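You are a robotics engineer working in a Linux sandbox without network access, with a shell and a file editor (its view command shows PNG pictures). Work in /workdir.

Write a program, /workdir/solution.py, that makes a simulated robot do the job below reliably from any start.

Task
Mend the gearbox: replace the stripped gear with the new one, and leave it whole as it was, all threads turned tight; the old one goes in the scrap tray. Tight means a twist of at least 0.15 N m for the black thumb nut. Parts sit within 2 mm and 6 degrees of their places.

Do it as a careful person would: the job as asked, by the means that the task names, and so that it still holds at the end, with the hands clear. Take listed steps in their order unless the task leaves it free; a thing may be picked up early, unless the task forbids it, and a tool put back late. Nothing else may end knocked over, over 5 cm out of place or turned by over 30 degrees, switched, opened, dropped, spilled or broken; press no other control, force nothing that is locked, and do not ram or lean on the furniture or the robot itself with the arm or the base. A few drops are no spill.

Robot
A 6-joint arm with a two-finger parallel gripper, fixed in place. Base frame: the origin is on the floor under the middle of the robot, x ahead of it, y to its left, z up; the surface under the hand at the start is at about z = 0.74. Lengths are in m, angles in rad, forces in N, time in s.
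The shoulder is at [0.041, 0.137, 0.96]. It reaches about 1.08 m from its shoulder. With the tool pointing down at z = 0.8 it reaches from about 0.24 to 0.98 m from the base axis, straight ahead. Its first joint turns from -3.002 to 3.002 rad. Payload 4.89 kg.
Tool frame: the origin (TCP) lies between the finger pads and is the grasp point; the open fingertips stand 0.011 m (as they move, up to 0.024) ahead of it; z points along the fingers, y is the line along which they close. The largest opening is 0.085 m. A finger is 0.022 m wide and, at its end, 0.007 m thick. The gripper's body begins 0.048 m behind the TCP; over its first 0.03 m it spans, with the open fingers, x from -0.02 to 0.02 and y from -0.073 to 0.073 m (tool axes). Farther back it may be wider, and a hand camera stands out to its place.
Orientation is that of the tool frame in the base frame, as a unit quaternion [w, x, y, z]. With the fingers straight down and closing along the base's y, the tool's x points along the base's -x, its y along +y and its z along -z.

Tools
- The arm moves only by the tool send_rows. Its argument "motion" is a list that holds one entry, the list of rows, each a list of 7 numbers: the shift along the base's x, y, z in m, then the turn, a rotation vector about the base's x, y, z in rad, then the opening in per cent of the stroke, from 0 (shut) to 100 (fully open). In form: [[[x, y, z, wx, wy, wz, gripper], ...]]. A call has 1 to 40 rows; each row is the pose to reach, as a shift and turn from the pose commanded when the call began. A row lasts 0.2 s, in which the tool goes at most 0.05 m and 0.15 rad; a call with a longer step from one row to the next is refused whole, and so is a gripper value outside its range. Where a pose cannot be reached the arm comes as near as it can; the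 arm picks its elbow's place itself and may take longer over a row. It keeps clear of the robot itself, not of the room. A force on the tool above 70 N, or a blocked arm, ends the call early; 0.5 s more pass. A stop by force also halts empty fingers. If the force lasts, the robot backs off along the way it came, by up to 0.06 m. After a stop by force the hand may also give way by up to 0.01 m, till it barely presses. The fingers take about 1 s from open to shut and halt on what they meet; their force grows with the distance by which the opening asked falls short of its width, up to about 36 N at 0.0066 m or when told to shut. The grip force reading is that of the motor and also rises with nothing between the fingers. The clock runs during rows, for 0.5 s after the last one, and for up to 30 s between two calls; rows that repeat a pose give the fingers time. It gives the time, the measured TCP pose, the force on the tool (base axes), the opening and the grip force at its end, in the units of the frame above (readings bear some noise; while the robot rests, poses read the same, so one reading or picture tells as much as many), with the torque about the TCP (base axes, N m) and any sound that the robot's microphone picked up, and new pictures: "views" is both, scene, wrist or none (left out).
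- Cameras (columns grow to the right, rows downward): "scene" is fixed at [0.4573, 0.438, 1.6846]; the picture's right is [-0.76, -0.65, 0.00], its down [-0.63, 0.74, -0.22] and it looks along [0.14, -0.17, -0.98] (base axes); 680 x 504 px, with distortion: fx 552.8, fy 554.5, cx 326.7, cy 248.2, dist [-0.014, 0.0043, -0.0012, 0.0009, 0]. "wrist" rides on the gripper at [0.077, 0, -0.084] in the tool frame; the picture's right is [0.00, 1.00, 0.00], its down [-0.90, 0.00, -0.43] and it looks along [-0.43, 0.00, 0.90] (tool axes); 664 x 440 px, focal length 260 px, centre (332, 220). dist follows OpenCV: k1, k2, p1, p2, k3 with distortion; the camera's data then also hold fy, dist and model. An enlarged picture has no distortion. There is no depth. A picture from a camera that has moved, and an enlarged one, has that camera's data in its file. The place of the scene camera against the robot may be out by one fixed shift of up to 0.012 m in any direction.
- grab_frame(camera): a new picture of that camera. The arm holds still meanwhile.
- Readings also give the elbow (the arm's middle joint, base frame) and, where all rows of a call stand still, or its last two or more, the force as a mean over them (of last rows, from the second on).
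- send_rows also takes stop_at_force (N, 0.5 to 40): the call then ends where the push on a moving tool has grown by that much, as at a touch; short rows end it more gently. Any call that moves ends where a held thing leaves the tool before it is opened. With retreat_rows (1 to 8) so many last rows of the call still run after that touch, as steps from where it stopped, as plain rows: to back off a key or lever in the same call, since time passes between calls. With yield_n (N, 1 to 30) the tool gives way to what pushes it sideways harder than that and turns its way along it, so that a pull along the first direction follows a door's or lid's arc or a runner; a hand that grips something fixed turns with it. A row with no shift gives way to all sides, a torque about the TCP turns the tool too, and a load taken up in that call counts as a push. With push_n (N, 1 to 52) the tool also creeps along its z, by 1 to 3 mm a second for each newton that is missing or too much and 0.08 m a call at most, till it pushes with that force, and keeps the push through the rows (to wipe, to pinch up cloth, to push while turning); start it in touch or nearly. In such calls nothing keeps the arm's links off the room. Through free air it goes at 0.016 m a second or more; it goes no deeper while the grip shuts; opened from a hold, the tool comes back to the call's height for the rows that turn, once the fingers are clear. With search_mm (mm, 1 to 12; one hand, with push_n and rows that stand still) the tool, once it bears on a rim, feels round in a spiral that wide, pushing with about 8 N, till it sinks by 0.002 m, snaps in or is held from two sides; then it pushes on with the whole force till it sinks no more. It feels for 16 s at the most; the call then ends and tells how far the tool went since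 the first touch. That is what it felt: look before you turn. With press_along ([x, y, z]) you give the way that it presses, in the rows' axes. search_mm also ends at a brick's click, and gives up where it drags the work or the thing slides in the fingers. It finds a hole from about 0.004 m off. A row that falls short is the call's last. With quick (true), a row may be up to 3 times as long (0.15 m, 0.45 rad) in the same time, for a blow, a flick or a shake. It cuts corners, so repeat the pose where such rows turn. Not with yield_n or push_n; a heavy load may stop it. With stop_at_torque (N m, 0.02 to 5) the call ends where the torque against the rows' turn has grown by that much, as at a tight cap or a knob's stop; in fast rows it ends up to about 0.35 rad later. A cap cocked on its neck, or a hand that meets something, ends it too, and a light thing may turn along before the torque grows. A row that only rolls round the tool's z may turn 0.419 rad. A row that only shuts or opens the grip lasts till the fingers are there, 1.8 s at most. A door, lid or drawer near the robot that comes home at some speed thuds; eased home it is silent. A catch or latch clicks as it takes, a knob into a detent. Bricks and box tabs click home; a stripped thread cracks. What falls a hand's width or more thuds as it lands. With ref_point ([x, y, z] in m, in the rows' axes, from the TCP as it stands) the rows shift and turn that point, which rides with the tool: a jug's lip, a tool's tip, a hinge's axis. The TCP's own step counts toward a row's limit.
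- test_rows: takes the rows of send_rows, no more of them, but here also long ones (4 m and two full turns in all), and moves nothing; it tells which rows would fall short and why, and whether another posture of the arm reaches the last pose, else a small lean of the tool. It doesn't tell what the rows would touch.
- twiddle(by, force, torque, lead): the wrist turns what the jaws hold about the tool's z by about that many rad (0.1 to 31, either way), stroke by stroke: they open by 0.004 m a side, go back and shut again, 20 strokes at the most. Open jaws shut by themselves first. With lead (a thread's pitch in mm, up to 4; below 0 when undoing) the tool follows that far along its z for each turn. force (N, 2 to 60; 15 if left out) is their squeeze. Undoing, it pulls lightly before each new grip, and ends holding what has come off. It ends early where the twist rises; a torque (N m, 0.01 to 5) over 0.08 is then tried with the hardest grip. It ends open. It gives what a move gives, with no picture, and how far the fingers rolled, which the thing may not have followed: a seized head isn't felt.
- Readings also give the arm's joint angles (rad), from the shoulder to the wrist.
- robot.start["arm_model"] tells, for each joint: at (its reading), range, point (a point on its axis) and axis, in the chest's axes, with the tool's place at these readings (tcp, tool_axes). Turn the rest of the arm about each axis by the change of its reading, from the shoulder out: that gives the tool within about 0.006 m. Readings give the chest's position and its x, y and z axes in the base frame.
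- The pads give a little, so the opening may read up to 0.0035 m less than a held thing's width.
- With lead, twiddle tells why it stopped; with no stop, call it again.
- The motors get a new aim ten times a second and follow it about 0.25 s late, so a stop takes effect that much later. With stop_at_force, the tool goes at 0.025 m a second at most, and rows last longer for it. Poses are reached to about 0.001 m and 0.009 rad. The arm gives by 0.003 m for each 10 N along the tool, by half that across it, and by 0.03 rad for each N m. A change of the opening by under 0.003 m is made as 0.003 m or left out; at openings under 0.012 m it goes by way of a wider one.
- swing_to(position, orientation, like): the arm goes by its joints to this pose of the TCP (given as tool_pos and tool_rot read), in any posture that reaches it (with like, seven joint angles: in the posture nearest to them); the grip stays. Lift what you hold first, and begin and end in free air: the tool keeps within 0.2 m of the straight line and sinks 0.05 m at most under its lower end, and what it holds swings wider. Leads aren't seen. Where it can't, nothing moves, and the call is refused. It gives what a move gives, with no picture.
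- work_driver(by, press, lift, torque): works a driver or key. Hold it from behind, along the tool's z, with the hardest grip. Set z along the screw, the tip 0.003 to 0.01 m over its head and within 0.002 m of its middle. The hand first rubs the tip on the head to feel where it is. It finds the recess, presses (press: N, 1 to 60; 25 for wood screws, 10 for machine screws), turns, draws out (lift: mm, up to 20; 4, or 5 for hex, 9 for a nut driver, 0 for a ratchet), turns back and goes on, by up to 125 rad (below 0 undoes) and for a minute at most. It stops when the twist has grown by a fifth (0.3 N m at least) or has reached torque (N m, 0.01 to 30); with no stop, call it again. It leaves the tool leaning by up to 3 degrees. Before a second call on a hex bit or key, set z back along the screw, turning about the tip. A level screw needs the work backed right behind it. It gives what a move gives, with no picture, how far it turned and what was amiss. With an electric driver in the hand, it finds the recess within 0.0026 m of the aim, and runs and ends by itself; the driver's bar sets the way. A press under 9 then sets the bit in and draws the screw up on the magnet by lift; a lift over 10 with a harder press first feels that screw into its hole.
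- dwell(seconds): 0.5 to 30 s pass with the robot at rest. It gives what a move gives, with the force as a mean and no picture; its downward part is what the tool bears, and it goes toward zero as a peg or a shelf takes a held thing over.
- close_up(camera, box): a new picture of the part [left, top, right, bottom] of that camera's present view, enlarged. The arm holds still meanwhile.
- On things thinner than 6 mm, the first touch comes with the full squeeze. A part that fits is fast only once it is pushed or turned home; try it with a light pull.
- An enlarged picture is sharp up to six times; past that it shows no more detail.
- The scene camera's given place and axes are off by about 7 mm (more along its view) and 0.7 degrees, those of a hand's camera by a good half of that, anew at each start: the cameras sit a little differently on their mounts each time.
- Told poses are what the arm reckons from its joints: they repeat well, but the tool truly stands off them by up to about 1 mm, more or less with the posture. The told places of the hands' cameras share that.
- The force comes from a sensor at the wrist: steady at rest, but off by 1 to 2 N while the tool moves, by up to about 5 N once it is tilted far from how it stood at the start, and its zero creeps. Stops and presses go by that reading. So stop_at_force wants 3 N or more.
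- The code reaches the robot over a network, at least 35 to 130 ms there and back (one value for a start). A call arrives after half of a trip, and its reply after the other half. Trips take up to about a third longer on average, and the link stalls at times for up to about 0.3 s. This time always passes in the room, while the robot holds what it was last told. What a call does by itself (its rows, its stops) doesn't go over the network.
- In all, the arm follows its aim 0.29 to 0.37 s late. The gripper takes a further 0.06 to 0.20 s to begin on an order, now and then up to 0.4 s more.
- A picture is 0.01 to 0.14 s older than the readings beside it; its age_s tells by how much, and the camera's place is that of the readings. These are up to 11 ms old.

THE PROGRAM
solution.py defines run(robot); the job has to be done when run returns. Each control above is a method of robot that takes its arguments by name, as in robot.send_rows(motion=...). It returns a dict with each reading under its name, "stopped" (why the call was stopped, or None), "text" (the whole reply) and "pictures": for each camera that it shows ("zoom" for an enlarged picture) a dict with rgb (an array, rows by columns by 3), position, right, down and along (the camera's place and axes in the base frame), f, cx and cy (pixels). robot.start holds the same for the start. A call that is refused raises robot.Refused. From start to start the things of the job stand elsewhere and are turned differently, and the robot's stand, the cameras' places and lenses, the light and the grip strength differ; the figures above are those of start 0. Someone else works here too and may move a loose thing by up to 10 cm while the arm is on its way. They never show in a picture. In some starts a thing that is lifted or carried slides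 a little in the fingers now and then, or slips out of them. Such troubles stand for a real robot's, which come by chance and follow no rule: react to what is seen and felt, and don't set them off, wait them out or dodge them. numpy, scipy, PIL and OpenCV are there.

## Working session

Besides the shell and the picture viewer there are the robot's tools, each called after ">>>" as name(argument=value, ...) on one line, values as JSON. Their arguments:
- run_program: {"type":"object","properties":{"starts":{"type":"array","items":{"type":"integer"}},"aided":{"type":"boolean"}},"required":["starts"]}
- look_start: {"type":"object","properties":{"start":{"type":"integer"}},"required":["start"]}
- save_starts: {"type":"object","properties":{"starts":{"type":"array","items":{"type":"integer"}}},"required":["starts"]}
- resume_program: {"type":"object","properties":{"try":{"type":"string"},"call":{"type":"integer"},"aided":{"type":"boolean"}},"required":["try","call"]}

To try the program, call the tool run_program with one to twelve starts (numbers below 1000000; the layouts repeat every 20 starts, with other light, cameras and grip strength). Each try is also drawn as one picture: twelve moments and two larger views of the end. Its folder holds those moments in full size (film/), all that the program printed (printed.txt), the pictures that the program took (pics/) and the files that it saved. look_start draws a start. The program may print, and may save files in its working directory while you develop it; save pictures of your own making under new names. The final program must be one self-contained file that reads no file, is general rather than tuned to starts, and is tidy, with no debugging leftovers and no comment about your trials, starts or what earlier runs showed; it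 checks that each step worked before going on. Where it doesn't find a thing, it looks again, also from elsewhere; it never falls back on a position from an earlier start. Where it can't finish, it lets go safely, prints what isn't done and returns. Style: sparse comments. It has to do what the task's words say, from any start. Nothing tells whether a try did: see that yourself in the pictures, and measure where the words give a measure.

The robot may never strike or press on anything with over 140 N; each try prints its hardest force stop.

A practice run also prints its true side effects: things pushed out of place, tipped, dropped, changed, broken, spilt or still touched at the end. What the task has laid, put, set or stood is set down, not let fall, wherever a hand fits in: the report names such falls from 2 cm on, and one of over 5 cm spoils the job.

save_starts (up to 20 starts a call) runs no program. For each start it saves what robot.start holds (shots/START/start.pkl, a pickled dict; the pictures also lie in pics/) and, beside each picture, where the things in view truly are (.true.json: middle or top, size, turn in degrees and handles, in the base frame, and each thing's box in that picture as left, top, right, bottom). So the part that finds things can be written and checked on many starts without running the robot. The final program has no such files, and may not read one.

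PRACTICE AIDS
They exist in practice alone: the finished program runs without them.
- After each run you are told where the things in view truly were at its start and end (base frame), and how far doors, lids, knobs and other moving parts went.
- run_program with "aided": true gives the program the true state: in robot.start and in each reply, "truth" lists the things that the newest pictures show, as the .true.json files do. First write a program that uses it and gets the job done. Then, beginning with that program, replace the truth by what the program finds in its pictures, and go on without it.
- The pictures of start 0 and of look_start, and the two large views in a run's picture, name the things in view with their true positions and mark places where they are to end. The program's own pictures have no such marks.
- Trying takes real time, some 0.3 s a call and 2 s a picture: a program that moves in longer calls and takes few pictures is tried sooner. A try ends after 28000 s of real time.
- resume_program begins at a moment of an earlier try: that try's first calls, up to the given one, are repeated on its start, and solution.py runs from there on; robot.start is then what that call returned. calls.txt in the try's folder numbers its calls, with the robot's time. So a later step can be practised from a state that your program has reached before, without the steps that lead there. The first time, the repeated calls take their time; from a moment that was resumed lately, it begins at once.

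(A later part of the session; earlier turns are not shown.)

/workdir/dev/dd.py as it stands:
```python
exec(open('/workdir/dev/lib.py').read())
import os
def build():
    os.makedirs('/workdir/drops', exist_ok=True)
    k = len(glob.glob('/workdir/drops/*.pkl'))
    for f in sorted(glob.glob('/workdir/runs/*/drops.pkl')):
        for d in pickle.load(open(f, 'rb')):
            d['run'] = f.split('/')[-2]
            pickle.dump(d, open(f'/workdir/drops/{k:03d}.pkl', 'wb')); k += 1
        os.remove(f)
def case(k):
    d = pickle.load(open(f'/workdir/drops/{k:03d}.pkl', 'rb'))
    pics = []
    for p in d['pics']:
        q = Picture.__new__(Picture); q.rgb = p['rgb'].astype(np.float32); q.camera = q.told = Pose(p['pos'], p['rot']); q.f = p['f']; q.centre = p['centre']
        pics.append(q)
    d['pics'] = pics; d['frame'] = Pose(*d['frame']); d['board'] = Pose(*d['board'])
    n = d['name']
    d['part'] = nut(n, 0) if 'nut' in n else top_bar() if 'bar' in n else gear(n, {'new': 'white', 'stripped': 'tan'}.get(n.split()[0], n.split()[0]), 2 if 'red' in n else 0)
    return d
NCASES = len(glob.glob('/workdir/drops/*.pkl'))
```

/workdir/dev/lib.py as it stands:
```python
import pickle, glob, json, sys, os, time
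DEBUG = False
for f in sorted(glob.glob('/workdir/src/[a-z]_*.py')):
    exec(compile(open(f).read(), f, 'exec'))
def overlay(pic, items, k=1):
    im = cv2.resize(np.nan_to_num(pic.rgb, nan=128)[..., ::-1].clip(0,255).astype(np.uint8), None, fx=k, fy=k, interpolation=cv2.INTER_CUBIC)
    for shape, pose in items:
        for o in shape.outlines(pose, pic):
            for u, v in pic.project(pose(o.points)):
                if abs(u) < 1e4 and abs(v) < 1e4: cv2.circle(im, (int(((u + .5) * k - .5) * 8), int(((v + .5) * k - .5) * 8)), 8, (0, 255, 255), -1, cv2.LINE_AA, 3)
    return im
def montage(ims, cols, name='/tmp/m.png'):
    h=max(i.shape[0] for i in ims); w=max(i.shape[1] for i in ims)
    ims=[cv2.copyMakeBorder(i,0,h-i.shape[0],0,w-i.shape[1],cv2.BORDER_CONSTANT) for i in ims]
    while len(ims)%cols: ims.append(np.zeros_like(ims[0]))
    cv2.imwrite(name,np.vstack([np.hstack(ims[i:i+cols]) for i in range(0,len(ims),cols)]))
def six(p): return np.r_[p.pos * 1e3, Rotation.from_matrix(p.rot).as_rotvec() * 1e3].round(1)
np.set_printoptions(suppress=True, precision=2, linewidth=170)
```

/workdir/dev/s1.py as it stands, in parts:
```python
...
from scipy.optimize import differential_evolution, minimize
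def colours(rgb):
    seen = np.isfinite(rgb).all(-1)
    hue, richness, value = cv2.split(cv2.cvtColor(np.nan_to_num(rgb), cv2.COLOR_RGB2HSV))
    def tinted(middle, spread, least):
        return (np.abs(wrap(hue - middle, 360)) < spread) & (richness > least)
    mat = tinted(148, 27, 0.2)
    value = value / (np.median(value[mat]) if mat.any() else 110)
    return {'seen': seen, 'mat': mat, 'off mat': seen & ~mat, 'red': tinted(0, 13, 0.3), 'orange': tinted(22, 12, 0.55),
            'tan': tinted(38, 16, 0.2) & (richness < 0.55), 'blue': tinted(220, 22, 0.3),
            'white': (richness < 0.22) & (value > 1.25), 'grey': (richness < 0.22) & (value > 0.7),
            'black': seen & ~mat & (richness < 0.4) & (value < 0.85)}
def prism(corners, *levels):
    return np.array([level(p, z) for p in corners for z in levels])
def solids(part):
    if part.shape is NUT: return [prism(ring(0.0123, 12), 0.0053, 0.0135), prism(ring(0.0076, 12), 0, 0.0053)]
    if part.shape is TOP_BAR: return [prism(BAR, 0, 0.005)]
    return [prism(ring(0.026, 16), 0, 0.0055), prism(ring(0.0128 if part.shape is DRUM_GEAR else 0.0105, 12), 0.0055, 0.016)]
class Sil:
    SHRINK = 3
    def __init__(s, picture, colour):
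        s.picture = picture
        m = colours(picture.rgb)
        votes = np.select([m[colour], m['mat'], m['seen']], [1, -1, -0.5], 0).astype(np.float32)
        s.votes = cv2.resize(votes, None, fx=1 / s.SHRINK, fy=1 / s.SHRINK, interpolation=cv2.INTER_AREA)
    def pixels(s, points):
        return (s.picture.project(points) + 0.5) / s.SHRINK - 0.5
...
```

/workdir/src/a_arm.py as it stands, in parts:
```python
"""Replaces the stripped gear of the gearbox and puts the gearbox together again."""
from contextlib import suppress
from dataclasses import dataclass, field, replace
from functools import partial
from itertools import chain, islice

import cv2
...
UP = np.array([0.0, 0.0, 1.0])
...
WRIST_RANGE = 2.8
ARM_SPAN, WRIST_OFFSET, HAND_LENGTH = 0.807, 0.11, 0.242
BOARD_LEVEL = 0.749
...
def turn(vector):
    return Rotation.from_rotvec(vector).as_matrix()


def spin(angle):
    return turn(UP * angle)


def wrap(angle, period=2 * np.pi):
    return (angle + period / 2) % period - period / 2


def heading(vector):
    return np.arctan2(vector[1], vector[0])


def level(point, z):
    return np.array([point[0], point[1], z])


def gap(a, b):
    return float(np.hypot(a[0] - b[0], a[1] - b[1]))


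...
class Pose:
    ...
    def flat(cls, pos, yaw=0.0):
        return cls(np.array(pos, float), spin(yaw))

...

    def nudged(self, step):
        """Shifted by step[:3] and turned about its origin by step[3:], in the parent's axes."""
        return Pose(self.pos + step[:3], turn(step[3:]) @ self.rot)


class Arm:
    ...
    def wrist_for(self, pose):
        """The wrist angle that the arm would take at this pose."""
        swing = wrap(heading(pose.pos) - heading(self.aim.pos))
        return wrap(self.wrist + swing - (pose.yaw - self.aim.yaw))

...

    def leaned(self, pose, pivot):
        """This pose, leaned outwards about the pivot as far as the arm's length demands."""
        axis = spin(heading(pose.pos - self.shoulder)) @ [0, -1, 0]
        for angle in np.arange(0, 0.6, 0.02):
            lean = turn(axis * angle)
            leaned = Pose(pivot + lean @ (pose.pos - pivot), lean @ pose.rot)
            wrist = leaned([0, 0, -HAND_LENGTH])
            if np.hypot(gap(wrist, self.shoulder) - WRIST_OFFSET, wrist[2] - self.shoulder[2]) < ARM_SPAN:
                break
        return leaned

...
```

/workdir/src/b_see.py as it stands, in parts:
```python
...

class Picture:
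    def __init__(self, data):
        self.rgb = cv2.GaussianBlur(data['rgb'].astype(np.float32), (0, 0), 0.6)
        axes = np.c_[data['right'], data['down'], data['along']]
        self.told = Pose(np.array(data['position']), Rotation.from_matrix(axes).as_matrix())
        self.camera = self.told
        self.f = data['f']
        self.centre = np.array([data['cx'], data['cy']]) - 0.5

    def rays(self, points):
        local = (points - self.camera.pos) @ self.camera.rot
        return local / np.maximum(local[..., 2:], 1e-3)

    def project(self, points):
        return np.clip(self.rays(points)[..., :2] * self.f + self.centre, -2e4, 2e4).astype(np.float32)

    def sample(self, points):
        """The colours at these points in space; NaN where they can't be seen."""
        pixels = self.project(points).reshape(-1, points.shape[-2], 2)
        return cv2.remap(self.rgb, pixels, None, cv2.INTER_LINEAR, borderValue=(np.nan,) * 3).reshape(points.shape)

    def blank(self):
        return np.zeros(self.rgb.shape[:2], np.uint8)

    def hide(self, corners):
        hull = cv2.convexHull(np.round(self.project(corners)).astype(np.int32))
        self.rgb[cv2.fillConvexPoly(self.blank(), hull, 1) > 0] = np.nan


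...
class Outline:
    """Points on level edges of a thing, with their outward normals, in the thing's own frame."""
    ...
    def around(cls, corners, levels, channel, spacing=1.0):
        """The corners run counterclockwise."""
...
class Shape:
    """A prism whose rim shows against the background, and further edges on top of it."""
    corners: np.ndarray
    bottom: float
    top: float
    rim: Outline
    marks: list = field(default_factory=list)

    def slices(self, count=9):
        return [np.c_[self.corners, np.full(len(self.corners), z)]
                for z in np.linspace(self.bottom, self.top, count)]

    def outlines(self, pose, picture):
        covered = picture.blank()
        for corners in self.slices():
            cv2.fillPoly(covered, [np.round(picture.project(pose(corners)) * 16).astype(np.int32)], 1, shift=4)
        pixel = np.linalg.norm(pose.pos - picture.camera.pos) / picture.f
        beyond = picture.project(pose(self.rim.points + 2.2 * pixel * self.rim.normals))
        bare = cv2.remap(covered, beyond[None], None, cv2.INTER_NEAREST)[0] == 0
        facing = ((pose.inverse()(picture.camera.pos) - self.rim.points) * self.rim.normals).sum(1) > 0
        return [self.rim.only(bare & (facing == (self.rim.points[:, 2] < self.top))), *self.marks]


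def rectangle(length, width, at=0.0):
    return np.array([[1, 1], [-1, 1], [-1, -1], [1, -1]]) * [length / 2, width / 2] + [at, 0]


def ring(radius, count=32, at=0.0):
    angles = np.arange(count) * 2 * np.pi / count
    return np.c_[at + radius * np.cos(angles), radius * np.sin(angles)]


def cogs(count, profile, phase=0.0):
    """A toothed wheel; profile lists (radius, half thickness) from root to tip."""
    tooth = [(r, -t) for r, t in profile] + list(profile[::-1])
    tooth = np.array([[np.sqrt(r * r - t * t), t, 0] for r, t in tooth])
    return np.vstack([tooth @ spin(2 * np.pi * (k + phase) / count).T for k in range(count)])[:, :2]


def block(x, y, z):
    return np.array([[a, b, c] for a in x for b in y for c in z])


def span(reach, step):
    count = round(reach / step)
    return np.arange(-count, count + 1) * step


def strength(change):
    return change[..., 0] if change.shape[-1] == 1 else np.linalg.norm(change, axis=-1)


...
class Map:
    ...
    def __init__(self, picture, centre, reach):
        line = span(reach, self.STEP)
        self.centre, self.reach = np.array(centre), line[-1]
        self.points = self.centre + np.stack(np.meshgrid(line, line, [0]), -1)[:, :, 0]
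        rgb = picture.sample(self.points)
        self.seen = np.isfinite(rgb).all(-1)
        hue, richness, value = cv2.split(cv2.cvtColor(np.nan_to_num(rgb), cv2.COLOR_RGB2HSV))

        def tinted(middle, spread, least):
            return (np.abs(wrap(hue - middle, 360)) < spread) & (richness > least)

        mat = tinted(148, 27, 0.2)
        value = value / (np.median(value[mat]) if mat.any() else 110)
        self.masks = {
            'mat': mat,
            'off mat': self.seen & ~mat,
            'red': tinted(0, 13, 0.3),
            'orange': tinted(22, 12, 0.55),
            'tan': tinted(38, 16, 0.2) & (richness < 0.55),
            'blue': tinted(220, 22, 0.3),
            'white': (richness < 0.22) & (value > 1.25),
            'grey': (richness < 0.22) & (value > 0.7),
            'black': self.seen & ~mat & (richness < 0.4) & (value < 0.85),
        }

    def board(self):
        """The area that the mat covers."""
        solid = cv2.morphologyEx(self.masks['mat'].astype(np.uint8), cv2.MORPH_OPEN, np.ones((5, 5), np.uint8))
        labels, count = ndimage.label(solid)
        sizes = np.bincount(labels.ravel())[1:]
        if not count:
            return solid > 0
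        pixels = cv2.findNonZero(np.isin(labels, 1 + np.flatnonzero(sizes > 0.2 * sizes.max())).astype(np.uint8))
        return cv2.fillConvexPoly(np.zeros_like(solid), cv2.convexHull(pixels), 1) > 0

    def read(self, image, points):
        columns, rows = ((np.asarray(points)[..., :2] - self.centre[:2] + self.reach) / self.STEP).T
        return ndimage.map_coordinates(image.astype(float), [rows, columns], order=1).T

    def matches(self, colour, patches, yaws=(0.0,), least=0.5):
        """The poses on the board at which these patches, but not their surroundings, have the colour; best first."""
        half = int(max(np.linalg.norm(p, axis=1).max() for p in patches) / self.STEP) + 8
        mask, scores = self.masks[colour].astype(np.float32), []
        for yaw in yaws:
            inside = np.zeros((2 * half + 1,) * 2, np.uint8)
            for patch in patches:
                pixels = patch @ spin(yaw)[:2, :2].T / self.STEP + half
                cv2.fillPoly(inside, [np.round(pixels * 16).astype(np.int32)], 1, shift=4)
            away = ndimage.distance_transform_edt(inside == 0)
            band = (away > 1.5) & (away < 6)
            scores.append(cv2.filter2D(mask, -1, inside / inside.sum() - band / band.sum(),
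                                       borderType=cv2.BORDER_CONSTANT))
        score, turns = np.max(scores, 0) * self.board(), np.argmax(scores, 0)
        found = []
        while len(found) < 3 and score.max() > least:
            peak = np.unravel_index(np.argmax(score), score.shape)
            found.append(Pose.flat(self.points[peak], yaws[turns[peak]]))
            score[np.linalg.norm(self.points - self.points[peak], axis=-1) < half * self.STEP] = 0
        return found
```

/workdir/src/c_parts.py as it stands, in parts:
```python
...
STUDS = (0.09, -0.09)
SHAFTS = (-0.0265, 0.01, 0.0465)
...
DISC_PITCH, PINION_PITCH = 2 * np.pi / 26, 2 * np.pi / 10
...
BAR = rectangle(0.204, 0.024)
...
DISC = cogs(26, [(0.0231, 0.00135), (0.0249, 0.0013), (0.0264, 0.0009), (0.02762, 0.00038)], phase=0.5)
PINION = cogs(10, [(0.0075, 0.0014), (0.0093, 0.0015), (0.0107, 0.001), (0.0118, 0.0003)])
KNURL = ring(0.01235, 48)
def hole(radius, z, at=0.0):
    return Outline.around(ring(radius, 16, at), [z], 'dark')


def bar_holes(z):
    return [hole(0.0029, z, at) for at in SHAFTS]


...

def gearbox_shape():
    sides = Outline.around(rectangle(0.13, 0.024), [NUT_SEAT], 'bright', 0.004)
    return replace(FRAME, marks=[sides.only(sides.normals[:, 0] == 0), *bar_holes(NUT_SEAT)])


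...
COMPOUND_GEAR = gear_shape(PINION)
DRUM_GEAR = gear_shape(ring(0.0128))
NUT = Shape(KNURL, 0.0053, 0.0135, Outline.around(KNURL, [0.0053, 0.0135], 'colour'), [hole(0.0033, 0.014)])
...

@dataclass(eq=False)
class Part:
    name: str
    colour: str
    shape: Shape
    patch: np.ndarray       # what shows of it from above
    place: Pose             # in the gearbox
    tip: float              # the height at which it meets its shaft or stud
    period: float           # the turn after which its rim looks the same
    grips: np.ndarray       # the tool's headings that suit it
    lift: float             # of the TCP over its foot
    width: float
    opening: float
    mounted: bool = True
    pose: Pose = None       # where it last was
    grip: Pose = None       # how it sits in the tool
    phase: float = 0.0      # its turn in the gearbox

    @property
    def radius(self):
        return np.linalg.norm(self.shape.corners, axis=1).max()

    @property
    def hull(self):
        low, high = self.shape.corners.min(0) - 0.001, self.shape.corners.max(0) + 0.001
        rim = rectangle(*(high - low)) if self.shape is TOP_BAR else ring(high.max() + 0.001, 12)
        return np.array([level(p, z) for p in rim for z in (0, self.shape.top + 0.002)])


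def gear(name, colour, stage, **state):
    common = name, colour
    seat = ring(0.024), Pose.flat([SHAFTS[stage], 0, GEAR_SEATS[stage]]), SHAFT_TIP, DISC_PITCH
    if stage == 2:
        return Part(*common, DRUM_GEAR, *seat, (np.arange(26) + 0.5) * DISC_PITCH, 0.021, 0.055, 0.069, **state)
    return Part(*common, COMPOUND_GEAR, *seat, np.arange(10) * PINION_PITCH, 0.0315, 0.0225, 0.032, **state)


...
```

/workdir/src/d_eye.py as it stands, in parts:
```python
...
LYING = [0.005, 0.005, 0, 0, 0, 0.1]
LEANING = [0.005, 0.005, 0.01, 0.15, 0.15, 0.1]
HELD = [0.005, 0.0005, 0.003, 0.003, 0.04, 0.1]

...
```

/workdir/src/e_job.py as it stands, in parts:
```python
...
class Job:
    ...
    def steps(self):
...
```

View /tmp/m.png

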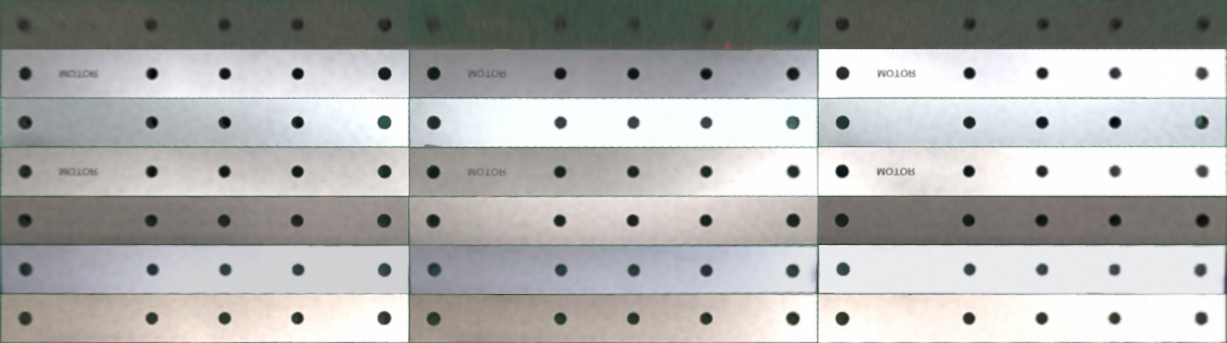

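```bash
cd /workdir; cp -r src dev/src_v1; python3 - <<'E'
import re
def sub(f, a, b, n=1):
    s = open(f).read(); assert s.count(a) >= 1, (f, a); open(f, 'w').write(s.replace(a, b) if n == 0 else s.replace(a, b, n))

A, B, C, D, E = (f'src/{n}.py' for n in 'a_arm b_see c_parts d_eye e_job'.split())
sub(A, "from contextlib import suppress\n", "from contextlib import suppress\nfrom copy import copy\n")
sub(A, "from itertools import chain, islice\n", "from itertools import chain, islice, product\n")
sub(A, "ARM_SPAN, WRIST_OFFSET, HAND_LENGTH = 0.807, 0.11, 0.242", "ARM_SPAN, WRIST_OFFSET, HAND_LENGTH, SHOULDER_OFFSET = 0.807, 0.11, 0.242, 0.134")
sub(A, '''    def nudged(self, step):''', '''    def pitched(self, angle):
        """Turned about its own y; for the tool, a positive angle lifts the camera."""
        return Pose(self.pos, self.rot @ turn([0, angle, 0]))

    def nudged(self, step):''')
sub(A, '''    def leaned(self, pose, pivot):''', '''    def overstretched(self, pose):
        wrist = pose([0, 0, -HAND_LENGTH])
        return np.hypot(gap(wrist, self.shoulder) - WRIST_OFFSET, wrist[2] - self.shoulder[2]) > ARM_SPAN

    def strained(self, pose):
        """Whether this pose is too far, overwinds the wrist or brings it down towards the table."""
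        wrist = pose([0, 0, -HAND_LENGTH]) - self.shoulder
        outwards = spin(heading(wrist) - np.arcsin(min(SHOULDER_OFFSET / np.hypot(*wrist[:2]), 1)))[:, 0]
        return (self.overstretched(pose) or abs(self.wrist_for(pose)) > WRIST_RANGE
                or pose.rot[:, 2] @ (outwards + 0.5 * UP) > 0)

    def leaned(self, pose, pivot):''')
sub(A, '''            wrist = leaned([0, 0, -HAND_LENGTH])
            if np.hypot(gap(wrist, self.shoulder) - WRIST_OFFSET, wrist[2] - self.shoulder[2]) < ARM_SPAN:
''', '''            if not self.overstretched(leaned):
''')

s = open(B).read()
old = s[s.index("        rgb = picture.sample(self.points)\n"):s.index("    def board(self):")]
sub(B, old, "        self.masks = colours(picture.sample(self.points))\n\n")
sub(B, "class Picture:", '''def colours(rgb):
    hue, richness, value = cv2.split(cv2.cvtColor(np.nan_to_num(rgb), cv2.COLOR_RGB2HSV))

    def tinted(middle, spread, least):
        return (np.abs(wrap(hue - middle, 360)) < spread) & (richness > least)

    mat = tinted(148, 27, 0.2)
    off_mat = np.isfinite(rgb).all(-1) & ~mat
    value = value / (np.median(value[mat]) if mat.any() else 110)
    return {
        'mat': mat,
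        'off mat': off_mat,
        'red': tinted(0, 13, 0.3),
        'orange': tinted(22, 12, 0.55),
        'tan': tinted(38, 16, 0.2) & (richness < 0.55),
        'blue': tinted(220, 22, 0.3),
        'white': (richness < 0.22) & (value > 1.25),
        'grey': (richness < 0.22) & (value > 0.7),
        'black': off_mat & (richness < 0.4) & (value < 0.85),
    }


class Picture:''')
sub(B, '''    def blank(self):''', '''    def repainted(self, rgb, blur):
        picture = copy(self)
        picture.rgb = cv2.GaussianBlur(rgb.astype(np.float32), (0, 0), blur)
        return picture

    def blank(self):''')
sub(B, '''    marks: list = field(default_factory=list)
''', '''    marks: list = field(default_factory=list)
    faces: tuple = ()       # the coarse outlines that show from above and from below

    @property
    def middle(self):
        return UP * (self.bottom + self.top) / 2
''')
sub(B, '''    def read(self, image, points):
        columns, rows = ((np.asarray(points)[..., :2] - self.centre[:2] + self.reach) / self.STEP).T
        return ndimage.map_coordinates(image.astype(float), [rows, columns], order=1).T

    def matches(self, colour, patches, yaws=(0.0,), least=0.5):
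        """The poses on the board at which these patches, but not their surroundings, have the colour; best first."""
''', '''    def pixels(self, points):
        return (np.asarray(points)[..., :2] - self.centre[:2] + self.reach) / self.STEP

    def read(self, image, points):
        columns, rows = self.pixels(points).T
        return ndimage.map_coordinates(np.asarray(image, float), [rows, columns], order=1, mode='nearest').T

    def matches(self, colour, patches, yaws=(0.0,), least=0.5, beyond=0.0):
        """Poses on the board, or so far beyond it, at which just these patches have the colour; best first."""
''')
sub(B, "        score, turns = np.max(scores, 0) * self.board(), np.argmax(scores, 0)\n",
       "        near = ndimage.distance_transform_edt(~self.board()) * self.STEP <= beyond\n        score, turns = np.max(scores, 0) * near, np.argmax(scores, 0)\n")

sub(C, "PINION = cogs(", "COARSE_DISC = cogs(26, [(0.0231, 0.00135), (0.02762, 0.0006)], phase=0.5)\nPINION = cogs(")
s = open(C).read()
sub(C, s[s.index("def bar_holes(z):"):s.index("def gearbox_shape():")], '''def border(corners, z, spacing=1.0):
    return Outline.around(corners, [z], 'colour', spacing)


def bar_holes(z):
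    return [hole(0.0029, z, at) for at in SHAFTS]


def gear_shape(crown, *drum):
    marks = [Outline.around(crown, [0.016], 'bright'), hole(0.00285, 0.016)]
    faces = [border(COARSE_DISC, 0.0055), marks[1], *drum], [border(COARSE_DISC, 0), hole(0.00285, 0)]
    return Shape(DISC, 0, 0.0055, Outline.around(DISC, [0, 0.0055], 'colour'), marks, faces)


def nut_shape():
    marks = [hole(0.0033, 0.014)]
    faces = ([border(KNURL[::2], 0.0135), *marks],
             [border(KNURL[::2], 0.0053), border(ring(0.0075, 16), 0), hole(0.0033, 0)])
    return Shape(KNURL, 0.0053, 0.0135, Outline.around(KNURL, [0.0053, 0.0135], 'colour'), marks, faces)


def bar_shape():
    def holes(z):
        rims = [border(ring(0.003, 8, at), z) for at in SHAFTS + STUDS]
        return Outline(np.vstack([r.points for r in rims]), np.vstack([r.normals for r in rims]), 'colour')

    marks = bar_holes(0.005) + [hole(0.0033, 0.005, at) for at in STUDS]
    faces = tuple([border(BAR, z, 0.008), holes(z)] for z in (0.005, 0))
    return Shape(BAR, 0, 0.005, Outline.around(BAR, [0, 0.005], 'colour', 0.003), marks, faces)


''')
s = open(C).read()
sub(C, s[s.index("DRUM_GEAR = "):s.index("@dataclass(eq=False)")], '''DRUM_GEAR = gear_shape(ring(0.0128), border(ring(0.0128, 16), 0.016))
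NUT = nut_shape()
TOP_BAR = bar_shape()
TOOTH_GAPS = (np.arange(26) + 0.5) * DISC_PITCH


''')
sub(C, "(np.arange(26) + 0.5) * DISC_PITCH, 0.021", "TOOTH_GAPS, 0.021")
sub(C, "    mounted: bool = True\n", "    mounted: bool = True\n    fallen: bool = False    # it may lie any way\n")
sub(C, '''    @property
    def hull(self):
        low, high = self.shape.corners.min(0) - 0.001, self.shape.corners.max(0) + 0.001
        rim = rectangle(*(high - low)) if self.shape is TOP_BAR else ring(high.max() + 0.001, 12)
        return np.array([level(p, z) for p in rim for z in (0, self.shape.top + 0.002)])
''', '''    @property
    def girth(self):
        return np.ptp(self.shape.corners[:, 1])

    @property
    def hull(self):
        rim = rectangle(0.206, 0.026) if self.shape is TOP_BAR else ring(self.radius + 0.002, 12)
        return np.array([level(p, z) for p in rim for z in (0, self.shape.top + 0.002)])

    def lowest(self, pose):
        """The height of its lowest point at this pose."""
        ends = np.vstack([np.c_[ring(0.0075), np.full(32, z)] for z in (0, 0.014 if self.shape is NUT else 0.016)])
        return pose(np.vstack(self.shape.slices(2) + [ends] * (self.shape is not TOP_BAR)))[:, 2].min()
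''')

sub(D, "LEANING = [0.005, 0.005, 0.01, 0.15, 0.15, 0.1]\n", "")
open(D, 'a').write('''

class Search:
    """Finds a part that may lie any way, from several pictures."""
    SWARM = 1000

    def __init__(self, pictures, part):
        self.pictures, self.part, self.shape = pictures, part, part.shape
        self.shades = [p.repainted(np.log(p.rgb + 15), 0.8) for p in pictures]
        votes = (np.select([m[part.colour], m['mat'], m['off mat']], [1, -1, -0.3])
                 for m in (colours(p.rgb) for p in pictures))
        self.votes = [p.repainted(np.dstack([v] * 3), 3) for p, v in zip(pictures, votes)]
        rim = border(part.patch, 0, 0.025).points[::1 if part.shape is TOP_BAR else 3]
        self.inside = np.vstack([0.95 * rim, 0.55 * rim]) + part.shape.middle

    def likeness(self, middles, rots, blur):
        def placed(points):
            return (points - self.shape.middle) @ rots.transpose(0, 2, 1) + middles[:, None]

        inside = placed(self.inside)
        total = sum(np.nan_to_num(votes.sample(inside)[..., 0]).mean(1) for votes in self.votes)
        for side, outlines in zip((1, -1), self.shape.faces):
            for outline, weight in zip(outlines, (1, 0.5, 0.5)):
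                inner, outer = (placed(outline.points + way * blur * outline.normals) for way in (-1, 1))
                for picture in self.shades:
                    shown = side * ((picture.camera.pos - middles) * rots[:, :, 2]).sum(1) > 0
                    if shown.any():
                        change = picture.sample(outer[shown]) - picture.sample(inner[shown])
                        step = 1.7 * change.mean(-1) if outline.channel == 'dark' else strength(change)
                        total[shown] += weight * np.nan_to_num(np.clip(2 * step, -0.3, 1) - 0.3).mean(1)
        return total / len(self.pictures)

    def first_swarm(self, guess, floor, random):
        count = self.SWARM
        middles = level(guess.pos, floor) + random.uniform([-0.02, -0.02, 0], [0.02, 0.02, 0.02], (count, 3))
        middles[::3, 2] += random.uniform(0, 0.08, len(middles[::3]))
        angles = random.uniform(0, 2 * np.pi, (count, 3))
        halves = np.pi * random.integers(0, 2, count)
        if self.shape is TOP_BAR:
            angles = np.c_[guess.yaw + halves, random.normal(0, 0.4, count), np.zeros(count)]
        else:
            angles[:, 1] = np.where(random.random(count) < 0.6, halves, angles[:, 1])
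        return middles, Rotation.from_euler('ZXZ', angles).as_matrix()

    def labelled(self, pose):
        """Whether the bar shows the lettering of its upper side."""
        along = np.linspace(-0.072, -0.054, 40)
        strips = (pose(block(along, across, [0.005])) for across in (span(0.0015, 0.0005), (-0.006, 0.006)))
        letters, beside = ([p.sample(strip).mean() for p in self.pictures] for strip in strips)
        return (np.divide(letters, beside) < 0.93).any()

    def near(self, guess, floor):
        """The likeliest pose and its likeness, by a swarm of poses that take ever smaller steps."""
        count, random = self.SWARM, np.random.default_rng(0)
        middles, rots = self.first_swarm(guess, floor, random)
        lever = np.array([0.015, 0.1, 0.1]) if self.shape is TOP_BAR else self.part.radius
        for size in np.geomspace(0.005, 0.0002, 45):
            step = random.normal(0, size, (count, 6)) * (random.random((count, 6)) < 0.5)
            middles, rots = np.r_[middles, middles + step[:, :3]], np.r_[rots, rots @ turn(1.5 * step[:, 3:] / lever)]
            scores = self.likeness(middles, rots, np.clip(size, 0.0004, 0.0015)) - (middles[:, 2] < floor - 0.012)
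            kept = np.arange(count) + count * (scores[count:] > scores[:count])
            kept = kept[np.argsort(-scores[kept])]
            kept[-count // 7:] = kept[:-(-count // 7)]
            middles, rots = middles[kept], rots[kept]
        pose = Pose(middles[0] - rots[0] @ self.shape.middle, rots[0])
        if self.shape is TOP_BAR:
            over, under = sorted([pose, pose * Pose(2 * self.shape.middle, turn([np.pi, 0, 0]))], key=lambda p: p.tilt)
            pose = over if self.labelled(over) else under
        return pose, scores[kept[0]]
''')
E
cat > dev/s3.py <<'E'
exec(open('/workdir/dev/dd.py').read())
def trial(k):
    rng = np.random.default_rng(k)
    d = case(k); t = d['truth']; part = d['part']; floor = d['frame'].pos[2]
    guess = Pose.flat(level(t['centre'] + rng.uniform(-0.015, 0.015, 3), floor), np.radians(t['yaw']) + 0.05)
    t0 = time.time(); pose, s = Search(d['pics'][1:], part).near(guess, floor)
    c = pose([0, 0, 0.0025 if part.shape is TOP_BAR else 0.007 if part.shape is NUT else 0.008])
    err = (c - t['centre']) * 1e3; tilt = np.degrees(pose.tilt)
    bad = np.abs(err).max() > 2 or abs(tilt - t['tilt']) > 7
    if bad or s < 1.5: print(k, d['name'][:8], f"s {s:.2f} {time.time() - t0:.1f}s err {err.round(1)} tilt {tilt:.0f}/{t['tilt']}", 'BAD' if bad else '', flush=True)
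    return pose.pos, pose.rot
from multiprocessing import Pool
cv2.setNumThreads(1)
with Pool(2) as pool: r = pool.map(trial, range(NCASES))
pickle.dump(r, open('/tmp/poses.pkl', 'wb'))
E
time OMP_NUM_THREADS=1 python3 dev/s3.py
```

```text
3 nut at t s 1.24 2.6s err [-1.5  0.7 -0.5] tilt 150/48 BAD
5 top bar s 0.85 4.7s err [ 0.  -0.4 -1.5] tilt 131/48 BAD
16 new gear s 0.71 5.5s err [  0.9 -21.8  10.2] tilt 4/94 BAD
18 nut at t s 1.08 2.5s err [-0.7  0.1  0.1] tilt 89/90 
43 nut at t s 1.42 2.4s err [ 0.5 -0.  -0.3] tilt 90/90 
real	2m6.737s
user	3m40.828s
sys	0m9.042s
```

```bash
cd /workdir; python3 - <<'E'
D='src/d_eye.py'; s=open(D).read()
a=s.index("    def near(self, guess, floor):")
s=s[:a]+'''    def swarm(self, guess, floor, random):
        """The best of many poses that take ever smaller steps, and its likeness."""
        count, culled = self.SWARM, self.SWARM // 8
        middles, rots = self.first_swarm(guess, floor, random)
        lever = np.array([0.015, 0.1, 0.1]) if self.shape is TOP_BAR else self.part.radius
        for size in np.geomspace(0.005, 0.0002, 45):
            step = random.normal(0, size, (count, 6)) * (random.random((count, 6)) < 0.5)
            middles, rots = np.r_[middles, middles + step[:, :3]], np.r_[rots, rots @ turn(1.5 * step[:, 3:] / lever)]
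            scores = self.likeness(middles, rots, np.clip(size, 0.0004, 0.0015)) - (middles[:, 2] < floor - 0.012)
            kept = np.arange(count) + count * (scores[count:] > scores[:count])
            kept = kept[np.argsort(-scores[kept])]
            kept[-culled:] = kept[:culled]
            middles, rots = middles[kept], rots[kept]
        return Pose(middles[0] - rots[0] @ self.shape.middle, rots[0]), scores[kept[0]]

    def near(self, guess, floor):
        results = []
        for seed in range(5):
            results.append(self.swarm(guess, floor, np.random.default_rng(seed)))
            pose, likeness = max(results, key=lambda result: result[1])
            if not 0.3 < likeness < 1.7:
                break
        if self.shape is TOP_BAR:
            over, under = sorted([pose, pose * Pose(2 * self.shape.middle, turn([np.pi, 0, 0]))], key=lambda p: p.tilt)
            pose = over if self.labelled(over) else under
        return pose, likeness
'''
s=s.replace("SWARM = 1000","SWARM = 500")
open(D,'w').write(s)
E
cat > /tmp/v.py <<'E'
exec(open('/workdir/dev/dd.py').read())
def trial(k):
    d = case(k); t = d['truth']; part = d['part']; floor = d['frame'].pos[2]; out=[]
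    S=Search(d['pics'][1:], part)
    for seed in range(8):
        rng = np.random.default_rng(seed)
        guess = Pose.flat(level(t['centre'] + rng.uniform(-0.015, 0.015, 3), floor), np.radians(t['yaw']) + 0.05)
        pose, s = S.swarm(guess, floor, rng)
        out.append(f'{s:.2f}/{np.degrees(pose.tilt):.0f}')
    print(k, d['name'][:8], t['tilt'], *out, flush=True)
from multiprocessing import Pool
cv2.setNumThreads(1)
with Pool(2) as pool: pool.map(trial, (3,31,32,10,18,43,35,36,33,8,34,44,28,1),1)
E
time OMP_NUM_THREADS=1 python3 /tmp/v.py
```

```text
31 nut at t 48 1.90/47 1.91/47 1.90/47 1.91/47 1.91/47 1.91/47 1.91/47 1.91/47
3 nut at t 48 1.71/47 1.72/47 1.72/47 1.71/47 1.72/47 1.72/47 1.72/47 1.72/47
32 nut at t 48 1.71/46 1.71/47 1.71/47 1.72/46 1.71/46 1.71/47 1.71/46 1.71/46
10 nut at t 161 1.62/164 1.62/164 1.63/164 1.62/163 1.62/163 1.61/164 1.62/164 1.60/163
18 nut at t 90 1.07/90 1.08/89 1.07/89 1.07/89 1.08/89 1.07/89 1.08/90 1.08/89
43 nut at t 90 1.41/90 1.13/139 1.12/149 1.42/90 1.42/90 1.13/150 1.41/90 1.42/90
35 blue gea 22 1.77/22 1.33/159 1.77/22 1.77/22 1.77/22 1.32/159 1.77/22 1.77/22
36 new gear 0 1.76/0 1.77/0 1.76/1 1.77/0 1.76/0 1.77/0 1.75/0 1.77/0
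33 top bar 157 1.60/23 1.60/23 1.60/23 1.60/23 1.60/23 1.60/23 1.60/23 1.60/23
8 stripped 180 1.81/180 1.81/179 1.81/180 1.82/180 1.82/180 1.81/180 1.82/180 1.82/180
44 nut at t 0 1.90/2 1.90/2 1.36/179 1.90/2 1.90/1 1.90/0 1.36/179 1.90/1
34 red gear 0 1.94/0 1.95/0 1.95/0 1.95/0 1.95/0 1.95/0 1.93/0 1.95/0
1 nut at t 180 1.92/177 1.92/178 1.92/178 1.92/179 1.92/178 1.92/178 1.92/178 1.92/178
28 blue gea 19 1.86/19 1.87/19 1.85/19 1.87/19 1.86/19 1.87/19 1.87/19 1.87/19
real	1m44.052s
user	3m22.916s
sys	0m0.338s
```

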